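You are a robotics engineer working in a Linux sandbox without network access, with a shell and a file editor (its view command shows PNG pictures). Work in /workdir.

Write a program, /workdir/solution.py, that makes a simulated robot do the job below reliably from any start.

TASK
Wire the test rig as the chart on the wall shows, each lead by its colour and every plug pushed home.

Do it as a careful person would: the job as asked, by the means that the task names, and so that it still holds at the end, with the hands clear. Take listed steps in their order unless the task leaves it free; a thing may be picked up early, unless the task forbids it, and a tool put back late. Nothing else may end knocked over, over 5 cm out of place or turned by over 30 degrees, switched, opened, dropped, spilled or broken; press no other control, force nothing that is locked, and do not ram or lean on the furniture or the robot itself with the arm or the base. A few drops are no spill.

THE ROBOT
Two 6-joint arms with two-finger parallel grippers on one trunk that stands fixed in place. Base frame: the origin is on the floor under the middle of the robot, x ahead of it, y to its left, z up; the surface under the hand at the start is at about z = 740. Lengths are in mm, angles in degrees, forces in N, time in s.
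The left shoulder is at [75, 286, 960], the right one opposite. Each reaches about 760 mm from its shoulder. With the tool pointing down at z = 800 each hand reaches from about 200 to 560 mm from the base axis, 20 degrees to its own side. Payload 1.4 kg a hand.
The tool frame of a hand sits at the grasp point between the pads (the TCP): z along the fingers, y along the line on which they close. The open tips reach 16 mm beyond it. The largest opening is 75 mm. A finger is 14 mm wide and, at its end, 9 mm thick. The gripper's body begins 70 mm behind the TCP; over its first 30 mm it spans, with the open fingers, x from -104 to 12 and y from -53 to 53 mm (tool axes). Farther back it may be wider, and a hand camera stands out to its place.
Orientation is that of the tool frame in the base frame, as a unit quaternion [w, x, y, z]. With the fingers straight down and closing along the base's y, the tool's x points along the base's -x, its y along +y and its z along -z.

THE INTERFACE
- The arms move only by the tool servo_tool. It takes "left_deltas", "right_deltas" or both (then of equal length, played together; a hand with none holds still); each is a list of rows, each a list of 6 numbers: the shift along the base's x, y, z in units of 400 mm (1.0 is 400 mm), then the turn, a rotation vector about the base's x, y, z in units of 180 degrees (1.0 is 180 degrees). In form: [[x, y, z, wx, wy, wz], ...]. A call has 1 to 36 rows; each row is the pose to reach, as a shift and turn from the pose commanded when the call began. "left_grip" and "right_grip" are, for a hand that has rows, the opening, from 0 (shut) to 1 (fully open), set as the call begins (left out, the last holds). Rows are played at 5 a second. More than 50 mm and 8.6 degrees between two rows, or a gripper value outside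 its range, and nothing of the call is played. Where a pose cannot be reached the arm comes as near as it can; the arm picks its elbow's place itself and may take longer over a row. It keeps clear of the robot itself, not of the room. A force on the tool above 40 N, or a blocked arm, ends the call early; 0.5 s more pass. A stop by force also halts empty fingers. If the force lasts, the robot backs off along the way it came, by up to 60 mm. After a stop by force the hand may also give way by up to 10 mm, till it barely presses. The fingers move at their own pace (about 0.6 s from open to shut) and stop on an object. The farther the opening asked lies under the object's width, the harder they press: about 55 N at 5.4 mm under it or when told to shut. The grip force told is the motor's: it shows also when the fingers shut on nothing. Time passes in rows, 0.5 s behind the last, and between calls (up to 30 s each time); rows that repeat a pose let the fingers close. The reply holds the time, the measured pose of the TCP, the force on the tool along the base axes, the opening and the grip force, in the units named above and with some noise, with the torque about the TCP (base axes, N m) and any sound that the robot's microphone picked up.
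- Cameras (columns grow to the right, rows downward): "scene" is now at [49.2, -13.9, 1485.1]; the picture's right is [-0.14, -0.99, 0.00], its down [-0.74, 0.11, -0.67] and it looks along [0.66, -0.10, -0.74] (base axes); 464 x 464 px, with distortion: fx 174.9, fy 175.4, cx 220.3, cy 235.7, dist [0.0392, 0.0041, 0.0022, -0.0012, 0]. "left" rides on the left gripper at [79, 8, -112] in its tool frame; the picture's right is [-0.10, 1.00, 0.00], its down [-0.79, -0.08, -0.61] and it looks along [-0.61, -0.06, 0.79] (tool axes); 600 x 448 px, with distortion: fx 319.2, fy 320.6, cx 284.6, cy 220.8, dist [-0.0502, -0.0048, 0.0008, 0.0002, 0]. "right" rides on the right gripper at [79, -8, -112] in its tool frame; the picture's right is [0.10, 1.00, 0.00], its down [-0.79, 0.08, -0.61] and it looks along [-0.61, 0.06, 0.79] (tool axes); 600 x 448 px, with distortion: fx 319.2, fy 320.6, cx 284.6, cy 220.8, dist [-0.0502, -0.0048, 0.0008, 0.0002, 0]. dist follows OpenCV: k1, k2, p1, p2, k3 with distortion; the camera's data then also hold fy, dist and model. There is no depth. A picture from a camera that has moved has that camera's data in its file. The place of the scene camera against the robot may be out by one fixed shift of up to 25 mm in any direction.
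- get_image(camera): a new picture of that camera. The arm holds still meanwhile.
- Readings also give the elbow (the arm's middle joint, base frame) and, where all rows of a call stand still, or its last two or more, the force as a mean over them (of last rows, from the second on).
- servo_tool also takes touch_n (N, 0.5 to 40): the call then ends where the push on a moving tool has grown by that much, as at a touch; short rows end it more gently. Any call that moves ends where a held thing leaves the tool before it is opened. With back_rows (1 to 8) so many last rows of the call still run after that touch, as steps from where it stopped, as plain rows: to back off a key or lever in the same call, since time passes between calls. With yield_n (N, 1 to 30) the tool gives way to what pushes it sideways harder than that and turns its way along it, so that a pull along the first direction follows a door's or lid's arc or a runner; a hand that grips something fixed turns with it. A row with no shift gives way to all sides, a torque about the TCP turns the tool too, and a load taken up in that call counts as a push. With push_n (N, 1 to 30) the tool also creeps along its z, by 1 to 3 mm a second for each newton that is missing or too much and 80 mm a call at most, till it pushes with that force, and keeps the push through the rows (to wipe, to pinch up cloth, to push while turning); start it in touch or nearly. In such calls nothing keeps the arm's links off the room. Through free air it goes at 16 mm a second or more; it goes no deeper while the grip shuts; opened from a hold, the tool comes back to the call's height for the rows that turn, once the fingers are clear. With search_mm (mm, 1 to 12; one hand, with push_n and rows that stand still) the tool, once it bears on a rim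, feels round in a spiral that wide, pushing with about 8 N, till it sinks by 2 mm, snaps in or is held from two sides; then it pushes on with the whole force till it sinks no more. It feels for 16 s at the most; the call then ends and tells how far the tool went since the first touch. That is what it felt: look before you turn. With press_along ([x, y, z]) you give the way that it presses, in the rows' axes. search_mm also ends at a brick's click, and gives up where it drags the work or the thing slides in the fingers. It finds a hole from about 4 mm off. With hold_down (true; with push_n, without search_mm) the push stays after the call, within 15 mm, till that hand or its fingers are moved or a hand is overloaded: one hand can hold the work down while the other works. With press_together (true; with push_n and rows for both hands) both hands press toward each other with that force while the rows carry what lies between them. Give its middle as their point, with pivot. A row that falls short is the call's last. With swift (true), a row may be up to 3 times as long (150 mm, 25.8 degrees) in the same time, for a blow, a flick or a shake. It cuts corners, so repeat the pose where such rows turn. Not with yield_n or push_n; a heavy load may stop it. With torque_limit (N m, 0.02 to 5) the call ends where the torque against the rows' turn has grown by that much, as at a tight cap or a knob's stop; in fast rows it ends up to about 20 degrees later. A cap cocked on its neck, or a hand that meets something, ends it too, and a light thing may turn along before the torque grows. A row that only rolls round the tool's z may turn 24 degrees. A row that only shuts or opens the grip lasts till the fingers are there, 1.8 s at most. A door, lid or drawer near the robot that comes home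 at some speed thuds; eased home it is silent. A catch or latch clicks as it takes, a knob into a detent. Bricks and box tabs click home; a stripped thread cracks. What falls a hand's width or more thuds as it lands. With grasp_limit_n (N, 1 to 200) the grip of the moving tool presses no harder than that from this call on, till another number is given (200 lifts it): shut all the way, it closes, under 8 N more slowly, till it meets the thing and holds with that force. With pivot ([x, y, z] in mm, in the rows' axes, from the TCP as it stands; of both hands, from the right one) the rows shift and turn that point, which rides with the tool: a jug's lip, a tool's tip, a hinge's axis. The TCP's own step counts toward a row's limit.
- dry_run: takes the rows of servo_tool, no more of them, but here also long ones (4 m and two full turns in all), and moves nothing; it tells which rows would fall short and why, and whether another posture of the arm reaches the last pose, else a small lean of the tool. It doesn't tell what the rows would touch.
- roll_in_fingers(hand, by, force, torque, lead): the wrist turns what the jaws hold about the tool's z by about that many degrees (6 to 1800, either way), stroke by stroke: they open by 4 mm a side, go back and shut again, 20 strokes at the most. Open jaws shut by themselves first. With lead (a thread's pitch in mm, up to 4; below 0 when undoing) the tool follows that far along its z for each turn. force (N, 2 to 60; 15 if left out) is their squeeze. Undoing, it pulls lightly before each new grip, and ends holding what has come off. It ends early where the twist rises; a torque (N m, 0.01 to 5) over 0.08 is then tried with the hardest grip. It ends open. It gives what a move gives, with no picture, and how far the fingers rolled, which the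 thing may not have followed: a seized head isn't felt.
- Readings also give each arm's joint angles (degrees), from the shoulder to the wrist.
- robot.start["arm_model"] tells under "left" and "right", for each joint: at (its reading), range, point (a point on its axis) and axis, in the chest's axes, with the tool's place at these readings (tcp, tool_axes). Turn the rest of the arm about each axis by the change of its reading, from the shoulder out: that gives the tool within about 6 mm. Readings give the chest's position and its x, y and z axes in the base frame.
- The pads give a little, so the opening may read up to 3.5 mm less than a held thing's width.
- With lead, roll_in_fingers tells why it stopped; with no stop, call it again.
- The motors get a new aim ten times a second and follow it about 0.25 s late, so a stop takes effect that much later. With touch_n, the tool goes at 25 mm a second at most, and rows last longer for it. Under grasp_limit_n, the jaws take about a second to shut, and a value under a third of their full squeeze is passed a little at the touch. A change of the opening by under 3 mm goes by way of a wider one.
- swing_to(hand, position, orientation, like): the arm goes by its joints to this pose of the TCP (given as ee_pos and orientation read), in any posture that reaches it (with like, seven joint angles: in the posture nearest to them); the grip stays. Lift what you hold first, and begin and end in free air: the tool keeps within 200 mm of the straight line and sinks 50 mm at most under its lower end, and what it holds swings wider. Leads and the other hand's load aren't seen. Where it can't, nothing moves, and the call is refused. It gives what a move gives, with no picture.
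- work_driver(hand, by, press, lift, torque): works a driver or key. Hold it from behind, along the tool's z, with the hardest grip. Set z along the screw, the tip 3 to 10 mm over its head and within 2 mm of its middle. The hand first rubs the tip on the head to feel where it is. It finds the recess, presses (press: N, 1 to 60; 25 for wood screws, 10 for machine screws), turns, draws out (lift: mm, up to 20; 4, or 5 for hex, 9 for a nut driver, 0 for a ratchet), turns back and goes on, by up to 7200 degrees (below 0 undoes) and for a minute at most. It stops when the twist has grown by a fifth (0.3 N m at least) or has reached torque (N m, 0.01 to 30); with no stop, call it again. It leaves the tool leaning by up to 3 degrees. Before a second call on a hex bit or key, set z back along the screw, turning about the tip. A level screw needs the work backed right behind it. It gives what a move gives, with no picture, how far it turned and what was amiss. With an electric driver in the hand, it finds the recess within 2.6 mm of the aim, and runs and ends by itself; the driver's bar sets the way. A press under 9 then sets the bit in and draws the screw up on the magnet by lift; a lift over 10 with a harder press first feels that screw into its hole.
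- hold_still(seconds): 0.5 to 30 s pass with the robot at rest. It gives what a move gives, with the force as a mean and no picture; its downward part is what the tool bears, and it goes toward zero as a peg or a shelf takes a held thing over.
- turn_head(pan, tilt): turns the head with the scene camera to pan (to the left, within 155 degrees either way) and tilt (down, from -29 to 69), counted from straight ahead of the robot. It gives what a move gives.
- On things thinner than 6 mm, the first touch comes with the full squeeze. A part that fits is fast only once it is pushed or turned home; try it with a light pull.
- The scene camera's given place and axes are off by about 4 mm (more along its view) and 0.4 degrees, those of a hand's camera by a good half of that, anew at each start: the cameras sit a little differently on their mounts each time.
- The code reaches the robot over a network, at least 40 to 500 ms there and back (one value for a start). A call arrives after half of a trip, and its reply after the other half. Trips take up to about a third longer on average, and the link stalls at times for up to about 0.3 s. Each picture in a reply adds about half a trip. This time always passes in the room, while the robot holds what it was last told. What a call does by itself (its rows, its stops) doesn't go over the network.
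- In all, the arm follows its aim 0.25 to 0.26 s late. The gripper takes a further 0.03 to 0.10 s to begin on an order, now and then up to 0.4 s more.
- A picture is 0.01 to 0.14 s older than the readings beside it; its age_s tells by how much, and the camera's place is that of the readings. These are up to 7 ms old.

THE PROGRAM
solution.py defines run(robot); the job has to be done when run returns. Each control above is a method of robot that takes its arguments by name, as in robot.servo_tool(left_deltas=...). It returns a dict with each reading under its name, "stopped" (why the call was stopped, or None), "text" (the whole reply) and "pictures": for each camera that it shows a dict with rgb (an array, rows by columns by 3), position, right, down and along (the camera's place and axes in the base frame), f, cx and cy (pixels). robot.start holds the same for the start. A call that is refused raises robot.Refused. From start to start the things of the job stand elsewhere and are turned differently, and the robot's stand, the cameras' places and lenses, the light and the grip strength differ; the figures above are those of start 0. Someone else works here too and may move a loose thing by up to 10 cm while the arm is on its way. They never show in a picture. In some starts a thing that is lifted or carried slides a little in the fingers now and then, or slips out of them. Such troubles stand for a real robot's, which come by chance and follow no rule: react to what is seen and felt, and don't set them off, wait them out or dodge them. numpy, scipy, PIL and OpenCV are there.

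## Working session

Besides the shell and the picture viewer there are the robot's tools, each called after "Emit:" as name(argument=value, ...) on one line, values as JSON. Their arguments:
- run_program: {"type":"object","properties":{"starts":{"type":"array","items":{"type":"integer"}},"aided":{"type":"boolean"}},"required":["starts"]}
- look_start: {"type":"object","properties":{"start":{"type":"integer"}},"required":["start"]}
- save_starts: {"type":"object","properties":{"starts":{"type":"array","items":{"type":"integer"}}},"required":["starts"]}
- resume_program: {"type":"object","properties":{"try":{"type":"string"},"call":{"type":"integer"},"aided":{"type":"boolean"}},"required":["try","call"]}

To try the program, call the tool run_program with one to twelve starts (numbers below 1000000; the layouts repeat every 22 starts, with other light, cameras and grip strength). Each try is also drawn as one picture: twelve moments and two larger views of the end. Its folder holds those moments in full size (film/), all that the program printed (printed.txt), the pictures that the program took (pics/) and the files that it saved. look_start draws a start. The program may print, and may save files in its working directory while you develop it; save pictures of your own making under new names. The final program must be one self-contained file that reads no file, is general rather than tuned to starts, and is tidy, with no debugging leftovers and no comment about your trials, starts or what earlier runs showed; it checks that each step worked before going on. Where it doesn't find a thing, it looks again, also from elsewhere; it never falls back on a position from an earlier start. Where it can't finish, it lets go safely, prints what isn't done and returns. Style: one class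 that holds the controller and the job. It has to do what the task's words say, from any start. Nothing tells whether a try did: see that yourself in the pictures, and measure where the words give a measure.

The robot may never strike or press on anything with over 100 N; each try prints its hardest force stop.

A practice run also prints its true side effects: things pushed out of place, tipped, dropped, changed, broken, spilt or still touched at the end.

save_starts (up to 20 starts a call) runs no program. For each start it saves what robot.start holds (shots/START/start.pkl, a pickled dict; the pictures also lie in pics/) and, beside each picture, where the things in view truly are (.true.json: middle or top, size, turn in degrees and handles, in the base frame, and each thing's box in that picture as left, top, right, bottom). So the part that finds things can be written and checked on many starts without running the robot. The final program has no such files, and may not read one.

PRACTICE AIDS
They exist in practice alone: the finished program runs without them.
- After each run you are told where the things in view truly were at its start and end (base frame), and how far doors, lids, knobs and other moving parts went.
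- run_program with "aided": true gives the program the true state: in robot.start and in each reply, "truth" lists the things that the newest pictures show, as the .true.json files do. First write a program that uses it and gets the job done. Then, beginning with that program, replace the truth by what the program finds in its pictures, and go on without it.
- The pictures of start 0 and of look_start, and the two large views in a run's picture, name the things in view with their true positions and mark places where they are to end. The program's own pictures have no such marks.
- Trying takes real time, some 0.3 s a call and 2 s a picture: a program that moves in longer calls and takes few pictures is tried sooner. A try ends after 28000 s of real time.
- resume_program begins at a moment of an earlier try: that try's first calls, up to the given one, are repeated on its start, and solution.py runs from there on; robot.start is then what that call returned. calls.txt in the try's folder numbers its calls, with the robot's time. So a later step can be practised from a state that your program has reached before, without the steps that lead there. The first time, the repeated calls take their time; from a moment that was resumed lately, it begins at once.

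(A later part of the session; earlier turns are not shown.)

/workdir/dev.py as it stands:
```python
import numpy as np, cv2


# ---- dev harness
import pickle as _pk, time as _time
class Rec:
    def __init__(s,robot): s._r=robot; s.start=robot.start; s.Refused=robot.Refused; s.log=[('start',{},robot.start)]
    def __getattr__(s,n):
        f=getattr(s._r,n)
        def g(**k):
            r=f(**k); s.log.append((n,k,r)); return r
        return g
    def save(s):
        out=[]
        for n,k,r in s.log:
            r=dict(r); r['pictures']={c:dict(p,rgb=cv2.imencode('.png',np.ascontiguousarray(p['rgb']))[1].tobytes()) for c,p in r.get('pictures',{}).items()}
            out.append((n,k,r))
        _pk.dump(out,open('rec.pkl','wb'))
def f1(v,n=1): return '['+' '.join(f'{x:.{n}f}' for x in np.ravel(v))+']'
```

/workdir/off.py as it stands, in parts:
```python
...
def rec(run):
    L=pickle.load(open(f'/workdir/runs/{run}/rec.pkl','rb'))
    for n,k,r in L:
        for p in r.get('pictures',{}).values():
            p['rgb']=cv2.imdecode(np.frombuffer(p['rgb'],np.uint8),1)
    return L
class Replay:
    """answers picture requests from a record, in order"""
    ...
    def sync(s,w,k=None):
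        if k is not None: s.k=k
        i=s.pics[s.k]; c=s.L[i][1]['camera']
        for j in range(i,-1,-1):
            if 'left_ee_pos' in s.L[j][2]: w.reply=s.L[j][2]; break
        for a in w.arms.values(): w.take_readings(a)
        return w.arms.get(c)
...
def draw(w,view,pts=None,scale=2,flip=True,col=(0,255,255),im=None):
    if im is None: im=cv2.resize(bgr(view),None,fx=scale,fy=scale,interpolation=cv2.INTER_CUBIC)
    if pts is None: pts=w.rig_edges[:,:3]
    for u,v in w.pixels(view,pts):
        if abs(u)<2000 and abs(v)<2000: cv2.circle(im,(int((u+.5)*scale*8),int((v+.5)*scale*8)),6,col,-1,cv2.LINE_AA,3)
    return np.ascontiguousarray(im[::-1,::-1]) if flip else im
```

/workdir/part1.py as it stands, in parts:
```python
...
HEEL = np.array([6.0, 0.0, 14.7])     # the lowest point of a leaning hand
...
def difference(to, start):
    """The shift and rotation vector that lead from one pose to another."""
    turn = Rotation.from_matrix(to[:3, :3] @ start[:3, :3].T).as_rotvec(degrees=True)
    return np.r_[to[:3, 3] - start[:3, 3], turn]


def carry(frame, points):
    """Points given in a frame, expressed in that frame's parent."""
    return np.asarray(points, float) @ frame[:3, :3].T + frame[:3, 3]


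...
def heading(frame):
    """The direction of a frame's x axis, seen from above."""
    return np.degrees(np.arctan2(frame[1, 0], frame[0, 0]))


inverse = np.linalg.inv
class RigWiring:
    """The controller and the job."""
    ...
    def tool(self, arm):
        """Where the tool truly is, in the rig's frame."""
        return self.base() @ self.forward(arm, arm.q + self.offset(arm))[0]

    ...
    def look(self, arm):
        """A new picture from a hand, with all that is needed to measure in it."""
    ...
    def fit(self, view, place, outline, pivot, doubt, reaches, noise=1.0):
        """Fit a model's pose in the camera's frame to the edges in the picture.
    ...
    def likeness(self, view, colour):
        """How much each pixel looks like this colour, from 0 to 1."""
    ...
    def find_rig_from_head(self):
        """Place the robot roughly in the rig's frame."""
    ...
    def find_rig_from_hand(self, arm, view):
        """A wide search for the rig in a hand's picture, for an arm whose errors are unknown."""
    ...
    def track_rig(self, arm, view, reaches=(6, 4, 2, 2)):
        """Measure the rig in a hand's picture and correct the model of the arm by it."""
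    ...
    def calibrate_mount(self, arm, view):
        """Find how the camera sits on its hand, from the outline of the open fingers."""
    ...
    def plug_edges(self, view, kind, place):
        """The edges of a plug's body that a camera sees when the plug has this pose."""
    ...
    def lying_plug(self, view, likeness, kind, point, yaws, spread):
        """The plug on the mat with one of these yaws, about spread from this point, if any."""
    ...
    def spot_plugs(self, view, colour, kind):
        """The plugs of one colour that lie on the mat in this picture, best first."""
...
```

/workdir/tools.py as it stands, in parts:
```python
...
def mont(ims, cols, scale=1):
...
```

```bash
cd /workdir && sed -n 290,475p part1.py; cat t3.py t6.py tools.py
```

```text
    def drive(self, arm, postures, speed=150.0, opening=None, rest=2):
        """Go through these postures, leading each joint by just its friction."""
        aims, start, lead = [], arm.q, arm.aim - arm.q - arm.sag
        for end in postures:
            way = np.sign(end - start) * (np.abs(end - start) > 0.08)
            lead = np.where(way == 0, np.clip(lead, -FRICTION, FRICTION), way * FRICTION)
            aims += [q + lead + arm.sag for q in self.path(arm, start, end, speed)]
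            far, start = np.abs(end - start) > 1.0, end
        self.play(arm, aims + aims[-1:] * rest, opening)
        arm.sag += 0.2 * far * np.clip(postures[-1] - arm.q, -0.4, 0.4)

    def go(self, arm, *goals, speed=150.0, opening=None):
        """Move the tool through free air along these poses."""
        postures = [self.posture(arm, goal) for goal in goals]
        if any(q is None for q in postures):
            raise Trouble("a pose is out of reach")
        self.drive(arm, postures, speed, opening)

    def leverage(self, arm, q, point):
        """Joint deflections (degrees) per N and per N m, taken at a point in the rig's frame."""
        base = self.base()
        tool, jacobian = self.forward(arm, q)
        sweep, axes = base[:3, :3] @ np.degrees(jacobian[:3]), base[:3, :3] @ jacobian[3:]
        sweep = sweep + np.cross(axes.T, point - carry(base, tool[:3, 3])).T
        return np.degrees(np.vstack([sweep / 1000, axes]) / STIFFNESS).T

    def press(self, arm, goal, force, point, rows=4):
        """Aim at a pose and exert a force (N) at a point by straining the soft joints."""
        q = self.solve(arm, inverse(self.base()) @ goal, arm.q + self.offset(arm))[0]
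        aim = q - self.offset(arm) + self.leverage(arm, q, point)[:, :3] @ force
        aim += arm.sag
        steps = np.r_[np.arange(1, rows + 1) / rows, 1.0]
        self.play(arm, [arm.aim + (aim - arm.aim) * share for share in steps])

    def effort(self, arm, point):
        """The force (N) that the strained joints exert at a point, friction included."""
        leverage = self.leverage(arm, arm.q + self.offset(arm), point)[:, :3]
        strain = arm.aim - arm.q - arm.sag
        return np.linalg.lstsq(leverage / FRICTION[:, None], strain / FRICTION, rcond=None)[0]

    def grip(self, arm, opening, rows=5):
        self.play(arm, [arm.aim] * rows, opening)

    def park(self, arm):
        """Put an arm aside, high and clear of the mat."""
        here = self.tool(arm)
        above = here.copy()
        above[2, 3] = max(here[2, 3], MAT_Z + 160)
        aside = self.base() @ tool_pose((250, 480 * SIDE[arm.hand], 1000))
        if np.linalg.norm(aside[:3, 3] - here[:3, 3]) > 30:
            lift = [above] if self.posture(arm, above) is not None else []
            self.go(arm, *lift, aside, speed=200.0)

    # -------------------------------------------------------------- pictures

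    def look(self, arm):
        """A new picture from a hand, with all that is needed to measure in it."""
        picture = self.robot.get_image(camera=arm.hand)["pictures"][arm.hand]
        arm.q = self.solve(arm, self.read_camera(picture) @ inverse(arm.told_mount), arm.q)[0]
        self.age_errors(arm)
        view = self.make_view(picture, self.tool(arm) @ arm.mount)
        view.free = self.clear_of_gripper(view, arm)
        return view

    @staticmethod
    def make_view(picture, camera):
        rgb = picture["rgb"].astype(np.float32)
        lens = np.array([[picture["f"], 0, picture["cx"]],
                         [0, picture.get("fy", picture["f"]), picture["cy"]], [0, 0, 1.0]])
        return SimpleNamespace(
            rgb=rgb, soft=np.sqrt(rgb + 4) / 4, camera=camera, lens=lens, tint=None,
            dist=np.array(picture.get("dist", np.zeros(5)), float),
            free=np.ones(rgb.shape[:2], np.uint8))

    @staticmethod
    def project(view, points):
        """Pixels of points given in the camera's frame."""
        depth = np.maximum(points[..., 2], 1e-3)
        x, y = (np.clip(points[..., i] / depth, -3, 3) for i in (0, 1))
        k1, k2, p1, p2 = view.dist[:4]
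        r2 = np.minimum(x * x + y * y, 3.0)
        scale = 1 + k1 * r2 + k2 * r2 * r2
        bent = np.stack([x * scale + 2 * p1 * x * y + p2 * (r2 + 2 * x * x),
                         y * scale + 2 * p2 * x * y + p1 * (r2 + 2 * y * y)], -1)
        return bent * np.diag(view.lens)[:2] + view.lens[:2, 2]

    def pixels(self, view, points):
        """Pixels of points given in the rig's frame."""
        return self.project(view, carry(inverse(view.camera), points))

    @staticmethod
    def on_plane(view, pixels, axis, level):
        """Where the rays of these pixels meet a plane across one of the rig's axes."""
        flat = cv2.undistortPoints(np.asarray(pixels, float).reshape(-1, 1, 2), view.lens, view.dist)
        rays = np.c_[flat[:, 0], np.ones(len(flat))] @ view.camera[:3, :3].T
        reach = (level - view.camera[axis, 3]) / rays[:, axis]
        return view.camera[:3, 3] + rays * np.where(reach > 0, reach, 1e5)[:, None]

    @staticmethod
    def sample(image, pixels, how=cv2.INTER_LINEAR):
        return cv2.remap(image, pixels.astype(np.float32), None, how)

    @staticmethod
    def fill(mask, pixels, value=1):
        hull = cv2.convexHull(np.round(pixels * 8).astype(np.int32))
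        cv2.fillConvexPoly(mask, hull, value, shift=3)

    def clear_of_gripper(self, view, arm):
        parts = [list(itertools.product((-100, 12), (-41, 41), (-100, -70)))]
        end = [(6, 0, 14.7), (6, 2.7, 14.7), (-6, 0, 14), (-6, 2.7, 14)]
        middle = [(6.7, 1.2, -14.8), (6.7, 7.6, -14.8), (-33, 1.4, -14.8), (-33, 7.6, -14.8)]
        root = [(8, 3, -70), (8, 23, -70), (8, 22, -51), (-90, 5, -50), (-90, 22, -50), (-90, 22, -70)]
        for sign in (1, -1):
            parts += [(np.array(part) + (0, arm.opening / 2, 0)) * (1, sign, 1)
                      for part in (end + middle, middle + root)]
        free = np.ones_like(view.free)
        for part in parts:
            self.fill(free, self.project(view, carry(inverse(arm.mount), part)), 0)
        return cv2.erode(free, np.ones((3, 3), np.uint8))

    def find_edges(self, view, place, edges, reach):
        """Search the picture across each model edge. Gives hit, pixel, normal and strength."""
        at = self.project(view, carry(place, edges[:, :3]))
        along = self.project(view, carry(place, edges[:, :3] + 0.1 * edges[:, 3:6])) - at
        along /= np.linalg.norm(along, axis=1, keepdims=True) + 1e-9
        normal = along[:, ::-1] * (1, -1)
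        bright = self.project(view, carry(place, edges[:, :3] + 0.1 * edges[:, 6:9])) - at
        sign = np.sign((bright * normal).sum(1))[:, None]
        steps = np.arange(-reach - 1.0, reach + 1.01, 0.5)
        grid = (at[:, None, None] + normal[:, None, None] * steps[:, None, None]
                + along[:, None, None] * np.array([-1.0, 0.0, 1.0])[:, None]).reshape(len(at), -1, 2)
        profile = self.sample(view.soft, grid, cv2.INTER_CUBIC).reshape(len(at), -1, 3, 3).mean(2)
        slope = profile[:, 2:] - profile[:, :-2]
        slope = np.where(sign == 0, np.sqrt((slope ** 2).mean(2)), slope.mean(2) * sign)
        free = self.sample(view.free, grid, cv2.INTER_NEAREST).reshape(len(at), -1, 3).all(2)
        slope *= free[:, 2:] & free[:, :-2]
        steps = steps[1:-1]
        best = 1 + np.argmax((slope * np.exp(-0.5 * (steps / reach) ** 2))[:, 1:-1], 1)
        before, peak, after = (slope[np.arange(len(at)), best + i] for i in (-1, 0, 1))
        shift = steps[best] + 0.25 * np.clip(
            (before - after) / np.minimum(before - 2 * peak + after, -1e-6), -2, 2)
        middle = free.shape[1] // 2
        visible = free[:, middle - 3:middle + 4].all(1)
        strength = np.minimum(peak / 0.12, 1.0) * (peak > 0.035) * (peak > np.maximum(before, after) - 0.01)
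        return visible, at + normal * shift[:, None], normal, strength

    def fit(self, view, place, outline, pivot, doubt, reaches, noise=1.0):
        """Fit a model's pose in the camera's frame to the edges in the picture.

        outline(pose) gives the model's edges. The pose may shift and turn about
        the frame pivot, as far as the covariance doubt allows.
        """
        prior, inner = inverse(doubt), inverse(pivot) @ place
        change, known, share, count = np.zeros(6), prior, 0.0, 0
        for reach in reaches:
            edges = outline(place)
            if len(edges) == 0:
                break
            visible, pixels, normal, strength = self.find_edges(view, place, edges, reach)
            points, pixels, normal, strength = (
                part[visible] for part in (edges[:, :3], pixels, normal, strength))
            for _ in range(4):
                seen = carry(place, points)
                miss = ((pixels - self.project(view, seen)) * normal).sum(1)
                pull = np.c_[normal, -(normal * seen[:, :2]).sum(1) / seen[:, 2]]
                pull = pull * view.lens[0, 0] / seen[:, 2:] @ pivot[:3, :3]
                lever = carry(inverse(pivot), seen) - change[:3]
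                jacobian = np.c_[pull, np.radians(np.cross(lever, pull))]
                weight = strength / (1 + (miss / (reach / 4)) ** 2) / noise ** 2
                known = prior + jacobian.T @ (jacobian * weight[:, None])
                change = change + np.linalg.solve(known, jacobian.T @ (weight * miss) - prior @ change)
                place = pivot @ pose(change[:3], change[3:]) @ inner
            count = int(np.sum((np.abs(miss) < 0.9) & (strength > 0)))
            share = count / max(len(points), 1)
        return SimpleNamespace(place=place, change=change, doubt=inverse(known), share=share, count=count)

    def tints(self, view):
        """Each pixel's two colour ratios and its brightness, counted from the mat's."""
        if view.tint is None:
            logs = np.log(view.rgb + 6)
            tint = np.dstack([logs[..., 0] - logs[..., 1], logs[..., 2] - logs[..., 1], logs.mean(2)])
            grid = np.stack(np.meshgrid(np.arange(-330, -20, 4.0), np.arange(-470, 470, 4.0), MAT_Z), -1)
            pixels = self.pixels(view, grid[:, :, 0])
            mat = self.sample(tint, pixels)[self.sample(view.free, pixels, cv2.INTER_NEAREST) > 0]
            if len(mat) < 50:
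from off import *
from tools import mont
import sys
L=rec(sys.argv[1])
ims=[(r['pictures'][k['camera']]['rgb'][::-1,::-1,::-1] if k['camera']!='scene' else r['pictures'][k['camera']]['rgb'][:448,:,::-1]) for n,k,r in L if n=='get_image']
a,b=(int(sys.argv[2]),int(sys.argv[3])) if len(sys.argv)>2 else (0,99)
print(len(ims))
ims=[np.ascontiguousarray(i) for i in ims]
for j,i in enumerate(ims): cv2.putText(i,str(j),(5,20),0,.7,(0,255,255),2)
cv2.imwrite('tmp/a.png',mont(ims[a:b],3))
from off import *
from tools import mont
L=rec(sys.argv[1]); idx=[int(i) for i in sys.argv[2].split(',')]
P=[r['pictures'][k['camera']] for n,k,r in L if n=='get_image']
ims=[]
for i in idx:
    im=P[i]['rgb'][::-1,::-1,::-1].astype(float); cx,cy=int(599-P[i]['cx']),int(447-P[i]['cy'])
    c=im[cy-35:cy+75,cx-50:cx+50]; c=(255*(c/np.percentile(c,99.5)).clip(0,1)**.6).astype(np.uint8)
    c=cv2.resize(c,None,fx=5,fy=5,interpolation=cv2.INTER_CUBIC); cv2.putText(c,str(i),(5,20),0,.7,(0,255,255),2); ims.append(c)
cv2.imwrite('tmp/a.png',mont(ims,4))
import cv2, numpy as np, pickle, json
def mont(ims, cols, scale=1):
    h=max(i.shape[0] for i in ims); w=max(i.shape[1] for i in ims)
    rows=(len(ims)+cols-1)//cols
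    M=np.zeros((rows*h,cols*w,3),np.uint8)
    for k,i in enumerate(ims):
        if i.ndim==2: i=np.dstack([i]*3)
        M[k//cols*h:k//cols*h+i.shape[0],k%cols*w:k%cols*w+i.shape[1]]=i
    if scale!=1: M=cv2.resize(M,None,fx=scale,fy=scale,interpolation=cv2.INTER_CUBIC if scale>1 else cv2.INTER_AREA)
    return M
import glob
def shots(run):
    return [pickle.load(open(f,'rb')) for f in sorted(glob.glob(f'/workdir/runs/{run}/shot_*.pkl'))]
def up(d,flip=True):
    im=d['pictures'][d['cam']]['rgb'][:,:,::-1]
    return np.ascontiguousarray(im[::-1,::-1] if flip and d['cam']!='scene' else im)
from scipy.spatial.transform import Rotation as Rot
class Cam:
    def __init__(s,p):
        s.rgb=p['rgb']; s.p=np.array(p['position'],float)
        R=np.array([p['right'],p['down'],p['along']],float).T
        U,_,V=np.linalg.svd(R); s.R=U@V
        s.K=np.array([[p['f'],0,p['cx']],[0,p['fy'],p['cy']],[0,0,1]]); s.d=np.array(p['dist'],float)
    def proj(s,P,R=None,p=None):
        R=s.R if R is None else R; p=s.p if p is None else p
        c=(np.asarray(P,float)-p)@R
        z=np.maximum(c[...,2],1e-3); x=c[...,0]/z; y=c[...,1]/z
        r2=np.minimum(x*x+y*y,4); k1,k2,p1,p2,k3=s.d
        g=1+k1*r2+k2*r2*r2
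        return np.stack([s.K[0,0]*(x*g+2*p1*x*y+p2*(r2+2*x*x))+s.K[0,2],s.K[1,1]*(y*g+p1*(r2+2*y*y)+2*p2*x*y)+s.K[1,2]],-1)
    def ray(s,uv):
        uv=np.asarray(uv,float).reshape(-1,1,2)
        n=cv2.undistortPoints(uv,s.K,s.d).reshape(-1,2)
        return np.c_[n,np.ones(len(n))]@s.R.T
    def hit(s,uv,axis,val):
        r=s.ray(uv); return s.p+r*((val-s.p[axis])/r[:,axis])[:,None]
    def warp(s,P):
        uv=s.proj(P).astype(np.float32)
        return cv2.remap(s.rgb,uv[...,0],uv[...,1],cv2.INTER_CUBIC)
def cam(d): return Cam(d['pictures'][d['cam']])
def gam(a,g=0.55): return (255*(np.asarray(a)/255.)**g).astype(np.uint8)
def quat(q): return Rot.from_quat([q[1],q[2],q[3],q[0]]).as_matrix()
def mount(h):
    s=1 if h=='left' else -1
    d=pickle.load(open('/workdir/shots/0/start.pkl','rb')); c=Cam(d['pictures'][h])
    R=quat(d[h+'_orientation']); return R.T@c.R, R.T@(c.p-np.array(d[h+'_ee_pos']))
MOUNT={h:mount(h) for h in('left','right')}
def grip_mask(c,h,w,grow=5):
    R,p=MOUNT[h]; m=np.zeros(c.rgb.shape[:2],np.uint8)
    parts=[[(x,y,z) for x in(-100,12) for y in(-40,40) for z in(-100,-70)]]
    for s in(1,-1):
        a=[(6,0,14),(6,2.5,14),(-6,0,14),(-6,2.5,14),(6,1,-10),(6,7,-10),(-28,1,-10),(-28,7,-10)]
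        b=a[4:]+[(8,2.5,-70),(8,22,-70),(8,21,-52),(-90,3,-50),(-90,21,-50),(-90,22,-70),(-90,3,-70)]
        parts+=[[(x,s*(y+w/2),z) for x,y,z in q] for q in(a,b)]
    for q in parts:
        uv=c.proj(np.array(q,float),R,p)
        cv2.fillConvexPoly(m,cv2.convexHull(np.round(uv).astype(np.int32)),1)
    return cv2.dilate(m,np.ones((2*grow+1,)*2,np.uint8))>0 if grow else m>0
```

```bash
cd /workdir && cat runs/016_start0/printed.txt 2>/dev/null | head -40; ls runs; cat t2.py
```

```text
rig True
   plug [-82.0 388.5 -37.8 0.0 0.0 89.3] 1.02 0.94 heel [-14.4 -5.4 44.8]
   plug [-81.6 388.8 -33.6 0.0 0.0 87.9] 0.85 0.58 heel [-8.8 1.2 5.0]
Traceback (most recent call last):
  File "solution.py", line 817, in run
    plug=p.place; print('   plug',f1(difference(plug,np.eye(4))),round(p.score,2),round(p.fit.share,2),'heel',f1(carry(inverse(plug)@w.tool(a),HEEL)))
         ^^^^^^^
AttributeError: 'NoneType' object has no attribute 'place'
002_start1
004_start0
005_start0
006_start0
007_start0
008_start0
008_start1
009_start0
010_start0
011_start0
012_start0
013_start0
014_start0
015_start0
016_start0
from off import *
from part1 import *
from dev import f1
from tools import mont
ims=[]
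for run in sys.argv[1:]:
    R=Replay(run); w=RigWiring(R); w.state[:4]=(-530,80,-778,0)
    w.find_rig_from_head(); print(w.state[:4],R.k)
    for h in 'lr':
        a=R.sync(w); v=w.look(a); w.calibrate_mount(a,v)
        a=R.sync(w); v=w.look(a)
        print(len(w.spot_sockets(v)[0]),w.find_rig_from_hand(a,v),v.rig.share,v.rig.count,f1(w.state[:4]),f1(w.offset(a))); ims.append(draw(w,v,None,1))
        if h=='l': a=R.sync(w); v=w.look(a)
        for i in range(4):
            a=R.sync(w); v=w.look(a); print('  track',w.track_rig(a,v),round(v.rig.share,2),v.rig.count,f1(v.rig.change),f1(w.state[:4]),f1(w.offset(a)))
            if i in (0,2): ims.append(draw(w,v,None,1))
cv2.imwrite('tmp/a.png',mont(ims,3))
```

```bash
cd /workdir && sed -n 466,500p part1.py; cat > t7.py <<'EOF'
from off import *
exec(open('part1.py').read()+open('part2.py').read())
from dev import f1
from tools import mont
R=Replay(sys.argv[1]); w=RigWiring(R); w.state[:4]=(-530,80,-778,0)
w.find_rig_from_head()
a=R.sync(w); v=w.look(a); w.calibrate_mount(a,v)
a=R.sync(w); v=w.look(a); print(w.find_rig_from_hand(a,v))
a=R.sync(w); v=w.look(a); w.track_rig(a,v)
colour='blue';kind='square'
plug=max(w.spot_plugs(v,colour,kind),key=lambda p:p.place[1,3]).place
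print(f1(difference(plug,np.eye(4))))
ims=[]
for h in (50,15,0):
    a=R.sync(w); v=w.look(a); lk=w.likeness(v,colour)
    p=w.lying_plug(v,lk,kind,plug[:3,3],heading(plug)+np.arange(-12,13,6),5 if h>30 else 2)
    def crop(im): 
        return cv2.resize(np.ascontiguousarray(im[::-1,::-1])[130:330,220:420],None,fx=3,fy=3,interpolation=cv2.INTER_CUBIC)
    im=draw(w,v,carry(plug,w.plug_edges(v,kind,inverse(v.camera)@plug)[:,:3]),3,flip=False,col=(0,0,255))
    if p: 
        plug=p.place; print(f1(difference(plug,np.eye(4))),p.score,p.fit.share)
        P=v.camera@p.fit.place
        im=draw(w,v,carry(P,w.plug_edges(v,kind,p.fit.place)[:,:3]),3,flip=False,im=im)
    print('heel',f1(carry(inverse(plug)@w.tool(a),HEEL)))
    ims.append(np.ascontiguousarray(im[::-1,::-1][390:990,660:1260])); ims.append(crop((lk*255).astype(np.uint8)))
cv2.imwrite('tmp/a.png',mont(ims[::2]+ims[1::2],3))
EOF
python t7.py 016_start0
```

```text
    def tints(self, view):
        """Each pixel's two colour ratios and its brightness, counted from the mat's."""
        if view.tint is None:
            logs = np.log(view.rgb + 6)
            tint = np.dstack([logs[..., 0] - logs[..., 1], logs[..., 2] - logs[..., 1], logs.mean(2)])
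            grid = np.stack(np.meshgrid(np.arange(-330, -20, 4.0), np.arange(-470, 470, 4.0), MAT_Z), -1)
            pixels = self.pixels(view, grid[:, :, 0])
            mat = self.sample(tint, pixels)[self.sample(view.free, pixels, cv2.INTER_NEAREST) > 0]
            if len(mat) < 50:
                raise Trouble("the mat is not in view")
            view.tint = tint - np.median(mat, 0)
        return view.tint

    def likeness(self, view, colour):
        """How much each pixel looks like this colour, from 0 to 1."""
        tint, wanted = self.tints(view), np.array(TINTS[colour], np.float32)
        if colour == "white":
            tint = cv2.GaussianBlur(tint, (0, 0), 0.8)
            mat = ((np.linalg.norm(tint[..., :2], axis=2) < 0.15) & (tint[..., :2].sum(2) < 0.14)) * view.free
            mat = mat.astype(np.float32)
            near = cv2.GaussianBlur(tint * mat[..., None], (0, 0), 14)
            tint = tint - near / (cv2.GaussianBlur(mat, (0, 0), 14)[..., None] + 1e-3)
            grey = ramp(np.linalg.norm(tint[..., :2] - wanted, axis=2), 0.3, 0.18)
            return grey * ramp(tint[..., :2].sum(2) + 0.3 * tint[..., 2], 0.12, 0.26) \
                * ramp(tint[..., 2], -0.45, -0.15) * view.free
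        part = tint[..., :2] @ wanted / (wanted @ wanted)
        stray = np.linalg.norm(tint[..., :2] - part[..., None] * wanted, axis=2) / np.linalg.norm(wanted)
        return ramp(part, 0.25, 0.5) * ramp(stray / np.maximum(part, 0.2), 0.5, 0.3) * view.free

    # ------------------------------------------------------- finding the rig

    @staticmethod
    def make_rig_edges():
        edges = []
True
[-76.4 385.1 -37.2 0.0 0.0 92.1]
[-82.0 388.5 -37.8 0.0 0.0 89.3] 1.0159639065082255 0.9423076923076923
heel [-14.4 -5.4 44.8]
[-81.6 388.8 -33.6 0.0 0.0 87.9] 0.8518587697227046 0.5849056603773585
heel [-8.8 1.2 5.0]
heel [-11.1 0.3 -6.5]
```

View /workdir/tmp/a.png

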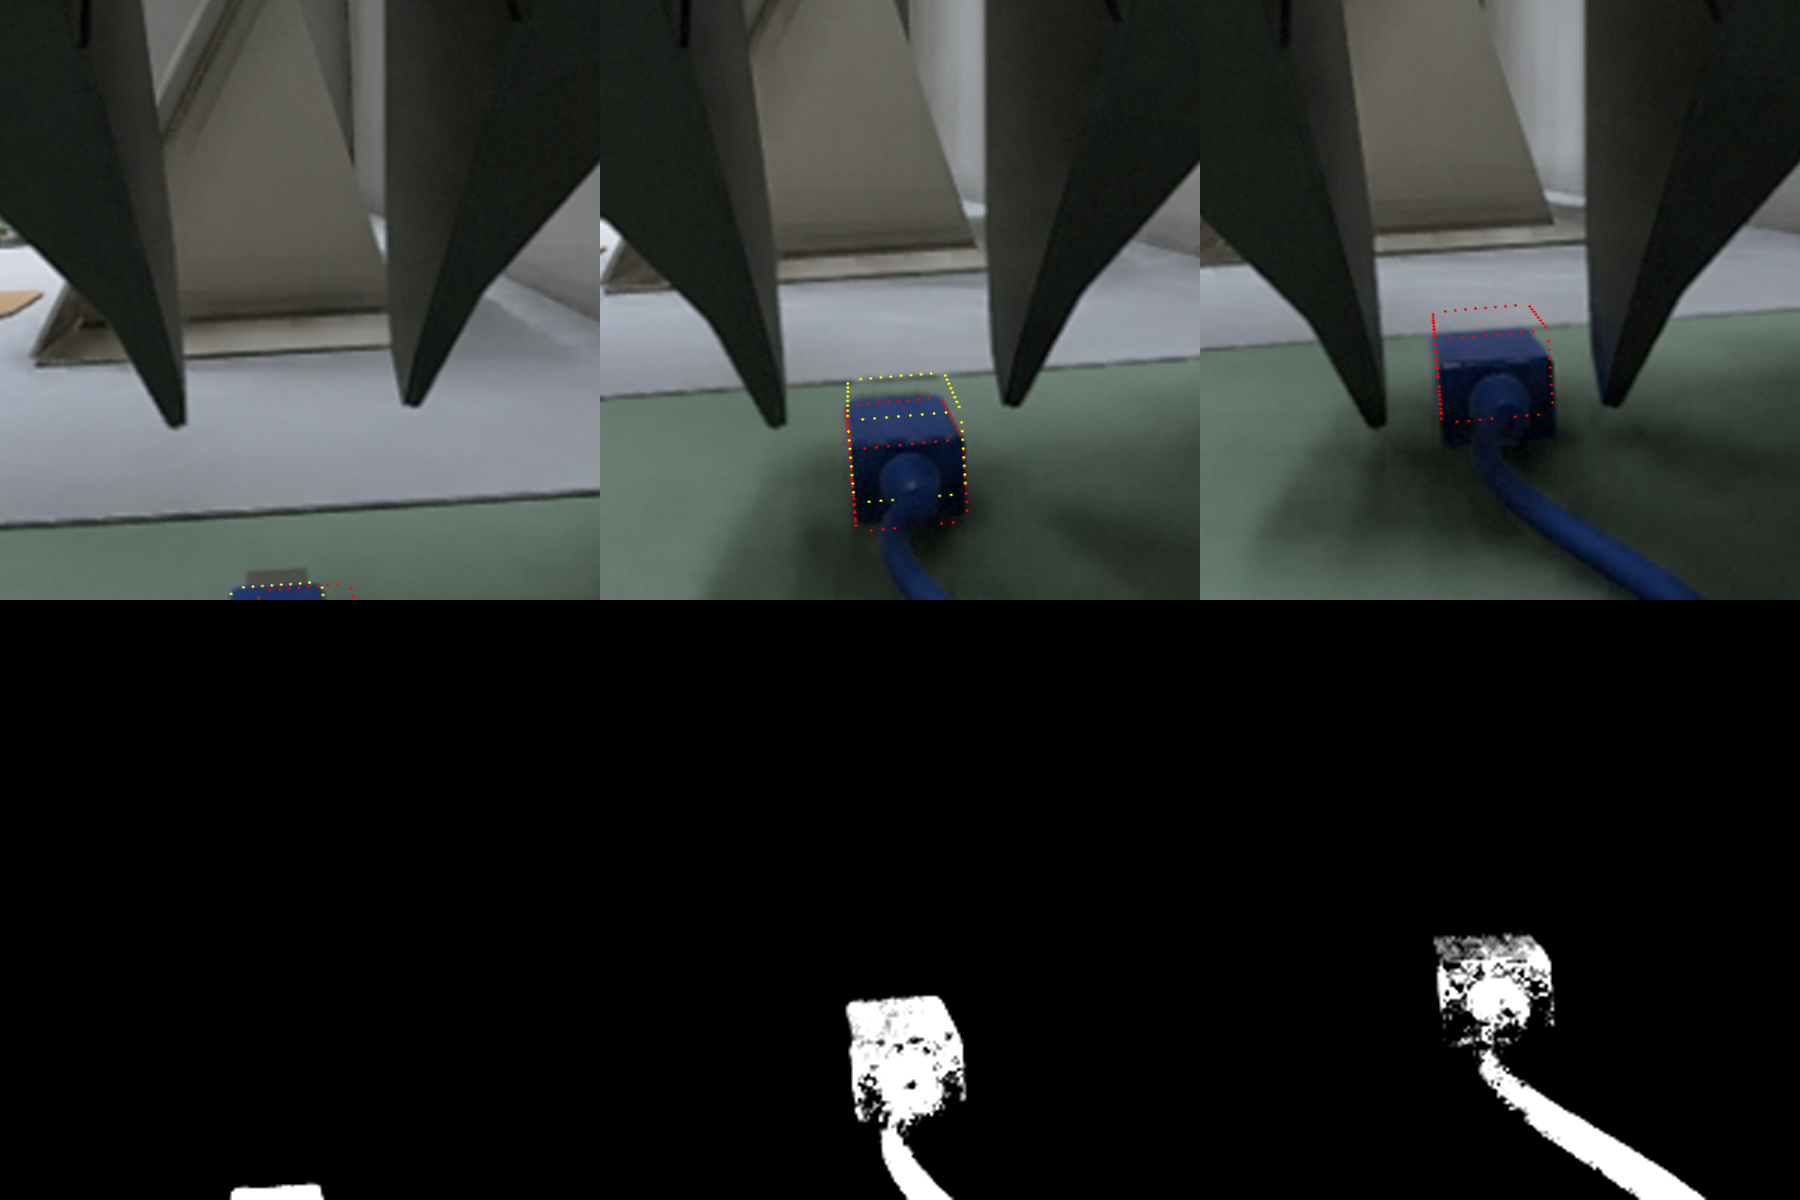

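```bash
cd /workdir && cat t4.py; python - <<'EOF'
import json,glob,numpy as np
for n in range(22):
    T={}
    for f in glob.glob(f'shots/{n}/pics/*.true.json'):
        d=json.load(open(f))
        for t in (d if isinstance(d,list) else d.get('things',d)):
            T[t['name']+str(t.get('centre'))]=t
    if n==0: print([ (t['name'],t.get('centre'),t.get('yaw')) for t in T.values()])
    print(n,' '.join(f"{t['name'][:3]}({t['centre'][0]},{t['centre'][1]},{t['yaw']})" for t in sorted(T.values(),key=lambda t:t['name']) if 'plug' in t['name']))
EOF
```

```text
from off import *
from part1 import *
from dev import f1
from tools import mont
import time
KIND=dict(red='barrel',blue='square',yellow='square',green='square',white='usb',purple='jack')
ims=[];ch=[]
for run in sys.argv[1:]:
    R=Replay(run); w=RigWiring(R); w.state[:4]=(-530,80,-778,0)
    w.find_rig_from_head(); obs={}
    for h in 'lr':
        a=R.sync(w); v=w.look(a); w.calibrate_mount(a,v)
        a=R.sync(w); v=w.look(a); w.find_rig_from_hand(a,v)
        yy,zz=np.meshgrid(np.arange(250,-250,-1.),np.arange(420,50,-1.))
        ch.append(w.sample(bgr(v),w.pixels(v,np.dstack([np.full_like(yy,85),yy,zz]))))
        if h=='l':
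            a=R.sync(w); v=w.look(a); ch.append(w.sample(bgr(v),w.pixels(v,np.dstack([np.full_like(yy,85),yy,zz]))))
        for i in range(4):
            a=R.sync(w); v=w.look(a); w.track_rig(a,v); pts=[]; t=time.time()
            for c,k in KIND.items():
                for p in w.spot_plugs(v,c,k):
                    obs.setdefault((c,p.place[1,0]>0),[]).append((p,v.camera[:3,3],h+str(i)))
                    pts.append(carry(p.place,w.plug_edges(v,k,inverse(v.camera)@p.place)[:,:3]))
            if i in (0,1,2): ims.append(draw(w,v,np.vstack(pts),1,col=(0,0,0)))
    print('time',time.time()-t)
    for key,l in sorted(obs.items()):
        A=np.zeros((3,3));b=np.zeros(3)
        for p,c,_ in l:
            d=p.place[:3,3]-c; d/=np.linalg.norm(d); M=np.eye(3)-np.outer(d,d); A+=M; b+=M@c
        print(key,f1(np.linalg.solve(A+1e-9*np.eye(3),b)) if len(l)>2 else '',' | '.join(f'{n} {f1(p.place[:3,3],0)} {np.degrees(np.arctan2(p.place[1,0],p.place[0,0])):.0f} s{p.score:.2f}' for p,c,n in l))
cv2.imwrite('tmp/a.png',mont(ims,3));cv2.imwrite('tmp/b.png',mont(ch,3))
[('red lead', [342.0, 127.0, 743.0], None), ('red plug', [334.0, 302.0, 746.0], 2.0), ('red plug', [350.0, -47.0, 746.0], -178.0), ('yellow lead', [383.0, 130.0, 743.0], None), ('yellow plug', [369.0, 306.0, 746.0], 5.0), ('yellow plug', [397.0, -46.0, 746.0], -175.0), ('blue lead', [479.0, 110.0, 743.0], None), ('blue plug', [479.0, 286.0, 746.0], 0.0), ('blue plug', [478.0, -67.0, 746.0], 180.0), ('green lead', [313.0, -274.0, 743.0], None), ('green plug', [295.0, -98.0, 746.0], 6.0), ('green plug', [330.0, -450.0, 746.0], -174.0), ('white lead', [394.0, -335.0, 743.0], None), ('white plug', [411.0, -161.0, 746.0], -6.0), ('white plug', [377.0, -509.0, 746.0], 174.0), ('purple lead', [457.0, -314.0, 743.0],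 None)]
0 blu(479.0,286.0,0.0) blu(478.0,-67.0,180.0) gre(295.0,-98.0,6.0) gre(330.0,-450.0,-174.0) red(334.0,302.0,2.0) red(350.0,-47.0,-178.0) whi(411.0,-161.0,-6.0) whi(377.0,-509.0,174.0) yel(369.0,306.0,5.0) yel(397.0,-46.0,-175.0)
1 blu(452.0,370.0,-8.0) blu(401.0,21.0,172.0) gre(298.0,-31.0,-2.0) gre(288.0,-384.0,178.0) red(233.0,380.0,0.0) red(233.0,30.0,-180.0) whi(364.0,-69.0,-4.0) whi(340.0,-417.0,176.0) yel(316.0,377.0,6.0) yel(355.0,26.0,-174.0)
2 blu(405.0,302.0,6.0) blu(450.0,-47.0,-173.0) gre(251.0,-125.0,5.0) gre(284.0,-477.0,-175.0) red(268.0,297.0,-3.0) red(249.0,-52.0,177.0) whi(369.0,-142.0,-2.0) whi(354.0,-491.0,178.0) yel(447.0,284.0,-12.0) yel(362.0,-58.0,166.0)
3 blu(375.0,254.0,11.0) blu(442.0,-92.0,-169.0) gre(257.0,-204.0,0.0) gre(260.0,-557.0,-180.0) red(299.0,159.0,1.0) red(303.0,-191.0,-179.0) whi(338.0,-129.0,0.0) whi(340.0,-478.0,-180.0) yel(469.0,182.0,-5.0) yel(441.0,-169.0,175.0)
4 blu(425.0,269.0,-4.0) blu(403.0,-83.0,176.0) gre(248.0,-166.0,9.0) gre(306.0,-514.0,-171.0) red(267.0,241.0,9.0) red(323.0,-104.0,-171.0) whi(343.0,-169.0,3.0) whi(361.0,-517.0,-177.0) yel(354.0,260.0,1.0) yel(360.0,-93.0,-179.0)
5 blu(447.0,241.0,-6.0) blu(409.0,-110.0,174.0) gre(246.0,-164.0,-2.0) gre(235.0,-517.0,178.0) red(260.0,268.0,-3.0) red(242.0,-81.0,177.0) whi(331.0,-162.0,2.0) whi(340.0,-511.0,-178.0) yel(363.0,258.0,-5.0) yel(331.0,-94.0,175.0)
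6 blu(325.0,258.0,5.0) blu(355.0,-93.0,-175.0) gre(196.0,-181.0,5.0) gre(226.0,-533.0,-175.0) red(210.0,263.0,-1.0) red(204.0,-87.0,179.0) whi(311.0,-228.0,-2.0) whi(296.0,-576.0,178.0) yel(269.0,241.0,4.0) yel(295.0,-111.0,-176.0)
7 blu(409.0,320.0,6.0) blu(447.0,-31.0,-174.0) gre(291.0,-101.0,-1.0) gre(285.0,-454.0,179.0) red(266.0,312.0,6.0) red(304.0,-36.0,-174.0) whi(449.0,-124.0,-17.0) whi(346.0,-458.0,163.0) yel(354.0,364.0,-2.0) yel(340.0,12.0,178.0)
8 blu(401.0,262.0,1.0) blu(448.0,-90.0,-177.0) gre(252.0,-214.0,8.0) gre(300.0,-564.0,-172.0) red(239.0,161.0,10.0) red(300.0,-183.0,-170.0) whi(438.0,-183.0,6.0) whi(473.0,-530.0,-174.0) yel(461.0,245.0,-16.0) yel(355.0,-87.0,174.0)
9 blu(484.0,357.0,-7.0) blu(441.0,7.0,173.0) gre(341.0,-108.0,-3.0) gre(321.0,-460.0,177.0) red(329.0,278.0,37.0) red(403.0,-43.0,174.0) whi(515.0,-108.0,-3.0) whi(495.0,-456.0,177.0) yel(383.0,347.0,-3.0) yel(367.0,-2.0,178.0)
10 blu(364.0,233.0,9.0) blu(418.0,-116.0,-171.0) gre(245.0,-104.0,-9.0) gre(189.0,-453.0,171.0) red(248.0,359.0,1.0) red(251.0,9.0,-179.0) whi(347.0,-14.0,12.0) whi(417.0,-356.0,-168.0) yel(281.0,350.0,4.0) yel(304.0,-2.0,-176.0)
11 blu(394.0,298.0,1.0) blu(401.0,-55.0,-179.0) gre(188.0,-99.0,8.0) gre(237.0,-448.0,-172.0) pur(313.0,-97.0,12.0) red(243.0,-12.0,-171.0) whi(265.0,-89.0,3.0) whi(284.0,-437.0,-177.0) yel(277.0,333.0,0.0) yel(277.0,-20.0,180.0)
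12 blu(422.0,325.0,-2.0) blu(411.0,-28.0,178.0) gre(346.0,-115.0,-1.0) gre(339.0,-468.0,179.0) red(326.0,299.0,-5.0) red(298.0,-50.0,175.0) whi(394.0,-99.0,19.0) whi(506.0,-429.0,-161.0) yel(364.0,331.0,0.0) yel(364.0,-22.0,-180.0)
13 blu(391.0,293.0,1.0) blu(396.0,-59.0,-179.0) gre(256.0,-159.0,-8.0) pur(366.0,-156.0,2.0) red(224.0,214.0,-2.0) red(210.0,-136.0,178.0) whi(313.0,-163.0,-10.0) whi(253.0,-507.0,170.0) yel(275.0,283.0,4.0) yel(299.0,-69.0,-176.0)
14 blu(387.0,339.0,-5.0) blu(354.0,-12.0,177.0) gre(228.0,-93.0,4.0) gre(252.0,-446.0,-176.0) red(211.0,349.0,-4.0) red(186.0,1.0,176.0) whi(303.0,-57.0,1.0) whi(308.0,-406.0,-179.0) yel(312.0,285.0,16.0) yel(408.0,-55.0,-164.0)
15 blu(409.0,256.0,9.0) blu(463.0,-93.0,-171.0) gre(394.0,-21.0,-21.0) gre(268.0,-351.0,159.0) red(292.0,322.0,-9.0) red(238.0,-23.0,171.0) whi(366.0,-96.0,-7.0) whi(324.0,-442.0,173.0) yel(355.0,373.0,-3.0) yel(337.0,21.0,177.0)
16 blu(410.0,300.0,-4.0) blu(387.0,-52.0,176.0) gre(243.0,-167.0,-4.0) pur(382.0,-144.0,1.0) red(219.0,259.0,-4.0) red(194.0,-90.0,176.0) whi(317.0,-69.0,16.0) whi(415.0,-403.0,-163.0) yel(313.0,316.0,-7.0) yel(267.0,-34.0,173.0)
17 blu(443.0,316.0,6.0) blu(481.0,-35.0,-174.0) gre(293.0,-129.0,5.0) gre(325.0,-481.0,-175.0) red(364.0,310.0,2.0) red(374.0,-40.0,-178.0) whi(370.0,-106.0,7.0) whi(412.0,-452.0,-173.0) yel(421.0,205.0,15.0) yel(514.0,-135.0,-165.0)
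18 blu(453.0,138.0,3.0) blu(472.0,-215.0,-177.0) gre(244.0,-150.0,8.0) gre(295.0,-499.0,-172.0) red(314.0,154.0,-2.0) red(304.0,-195.0,178.0) whi(355.0,-215.0,11.0) whi(442.0,-552.0,-166.0) yel(333.0,239.0,3.0) yel(350.0,-114.0,-177.0)
19 blu(356.0,368.0,4.0) blu(381.0,16.0,-176.0) gre(248.0,-84.0,-9.0) gre(189.0,-432.0,171.0) red(244.0,363.0,-6.0) red(210.0,15.0,174.0) whi(327.0,-5.0,-7.0) whi(281.0,-351.0,173.0) yel(310.0,287.0,15.0) yel(399.0,-55.0,-165.0)
20 blu(345.0,329.0,-7.0) blu(302.0,-22.0,173.0) gre(254.0,-70.0,-5.0) gre(226.0,-422.0,175.0) red(252.0,368.0,-4.0) red(230.0,19.0,176.0) whi(345.0,-13.0,-4.0) whi(321.0,-361.0,176.0) yel(204.0,262.0,-3.0) yel(184.0,-90.0,177.0)
21 blu(494.0,308.0,1.0) blu(501.0,-45.0,-179.0) gre(344.0,-116.0,-4.0) gre(319.0,-468.0,176.0) red(350.0,335.0,-2.0) red(338.0,-15.0,178.0) whi(389.0,-88.0,4.0) whi(412.0,-437.0,-176.0) yel(413.0,361.0,-7.0) yel(373.0,10.0,173.0)
```

```bash
cd /workdir && cat > t8.py <<'EOF'
from off import *
exec(open('part1.py').read()+open('part2.py').read())
from tools import mont
ims=[]
for run in ('008_start0','008_start1','009_start0'):
    L=rec(run); P=[(k['camera'],r['pictures'][k['camera']]) for n,k,r in L if n=='get_image']
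    ims+=[np.ascontiguousarray(P[3][1]['rgb'][::-1,::-1,::-1])]
ims.append(cv2.resize(rec('008_start1')[0][2]['pictures']['scene']['rgb'][60:360,40:440,::-1],(600,448),interpolation=cv2.INTER_CUBIC))
cv2.imwrite('tmp/a.png',mont(ims,2,1.5))
EOF
python t8.py
```

```text
(no output)
```

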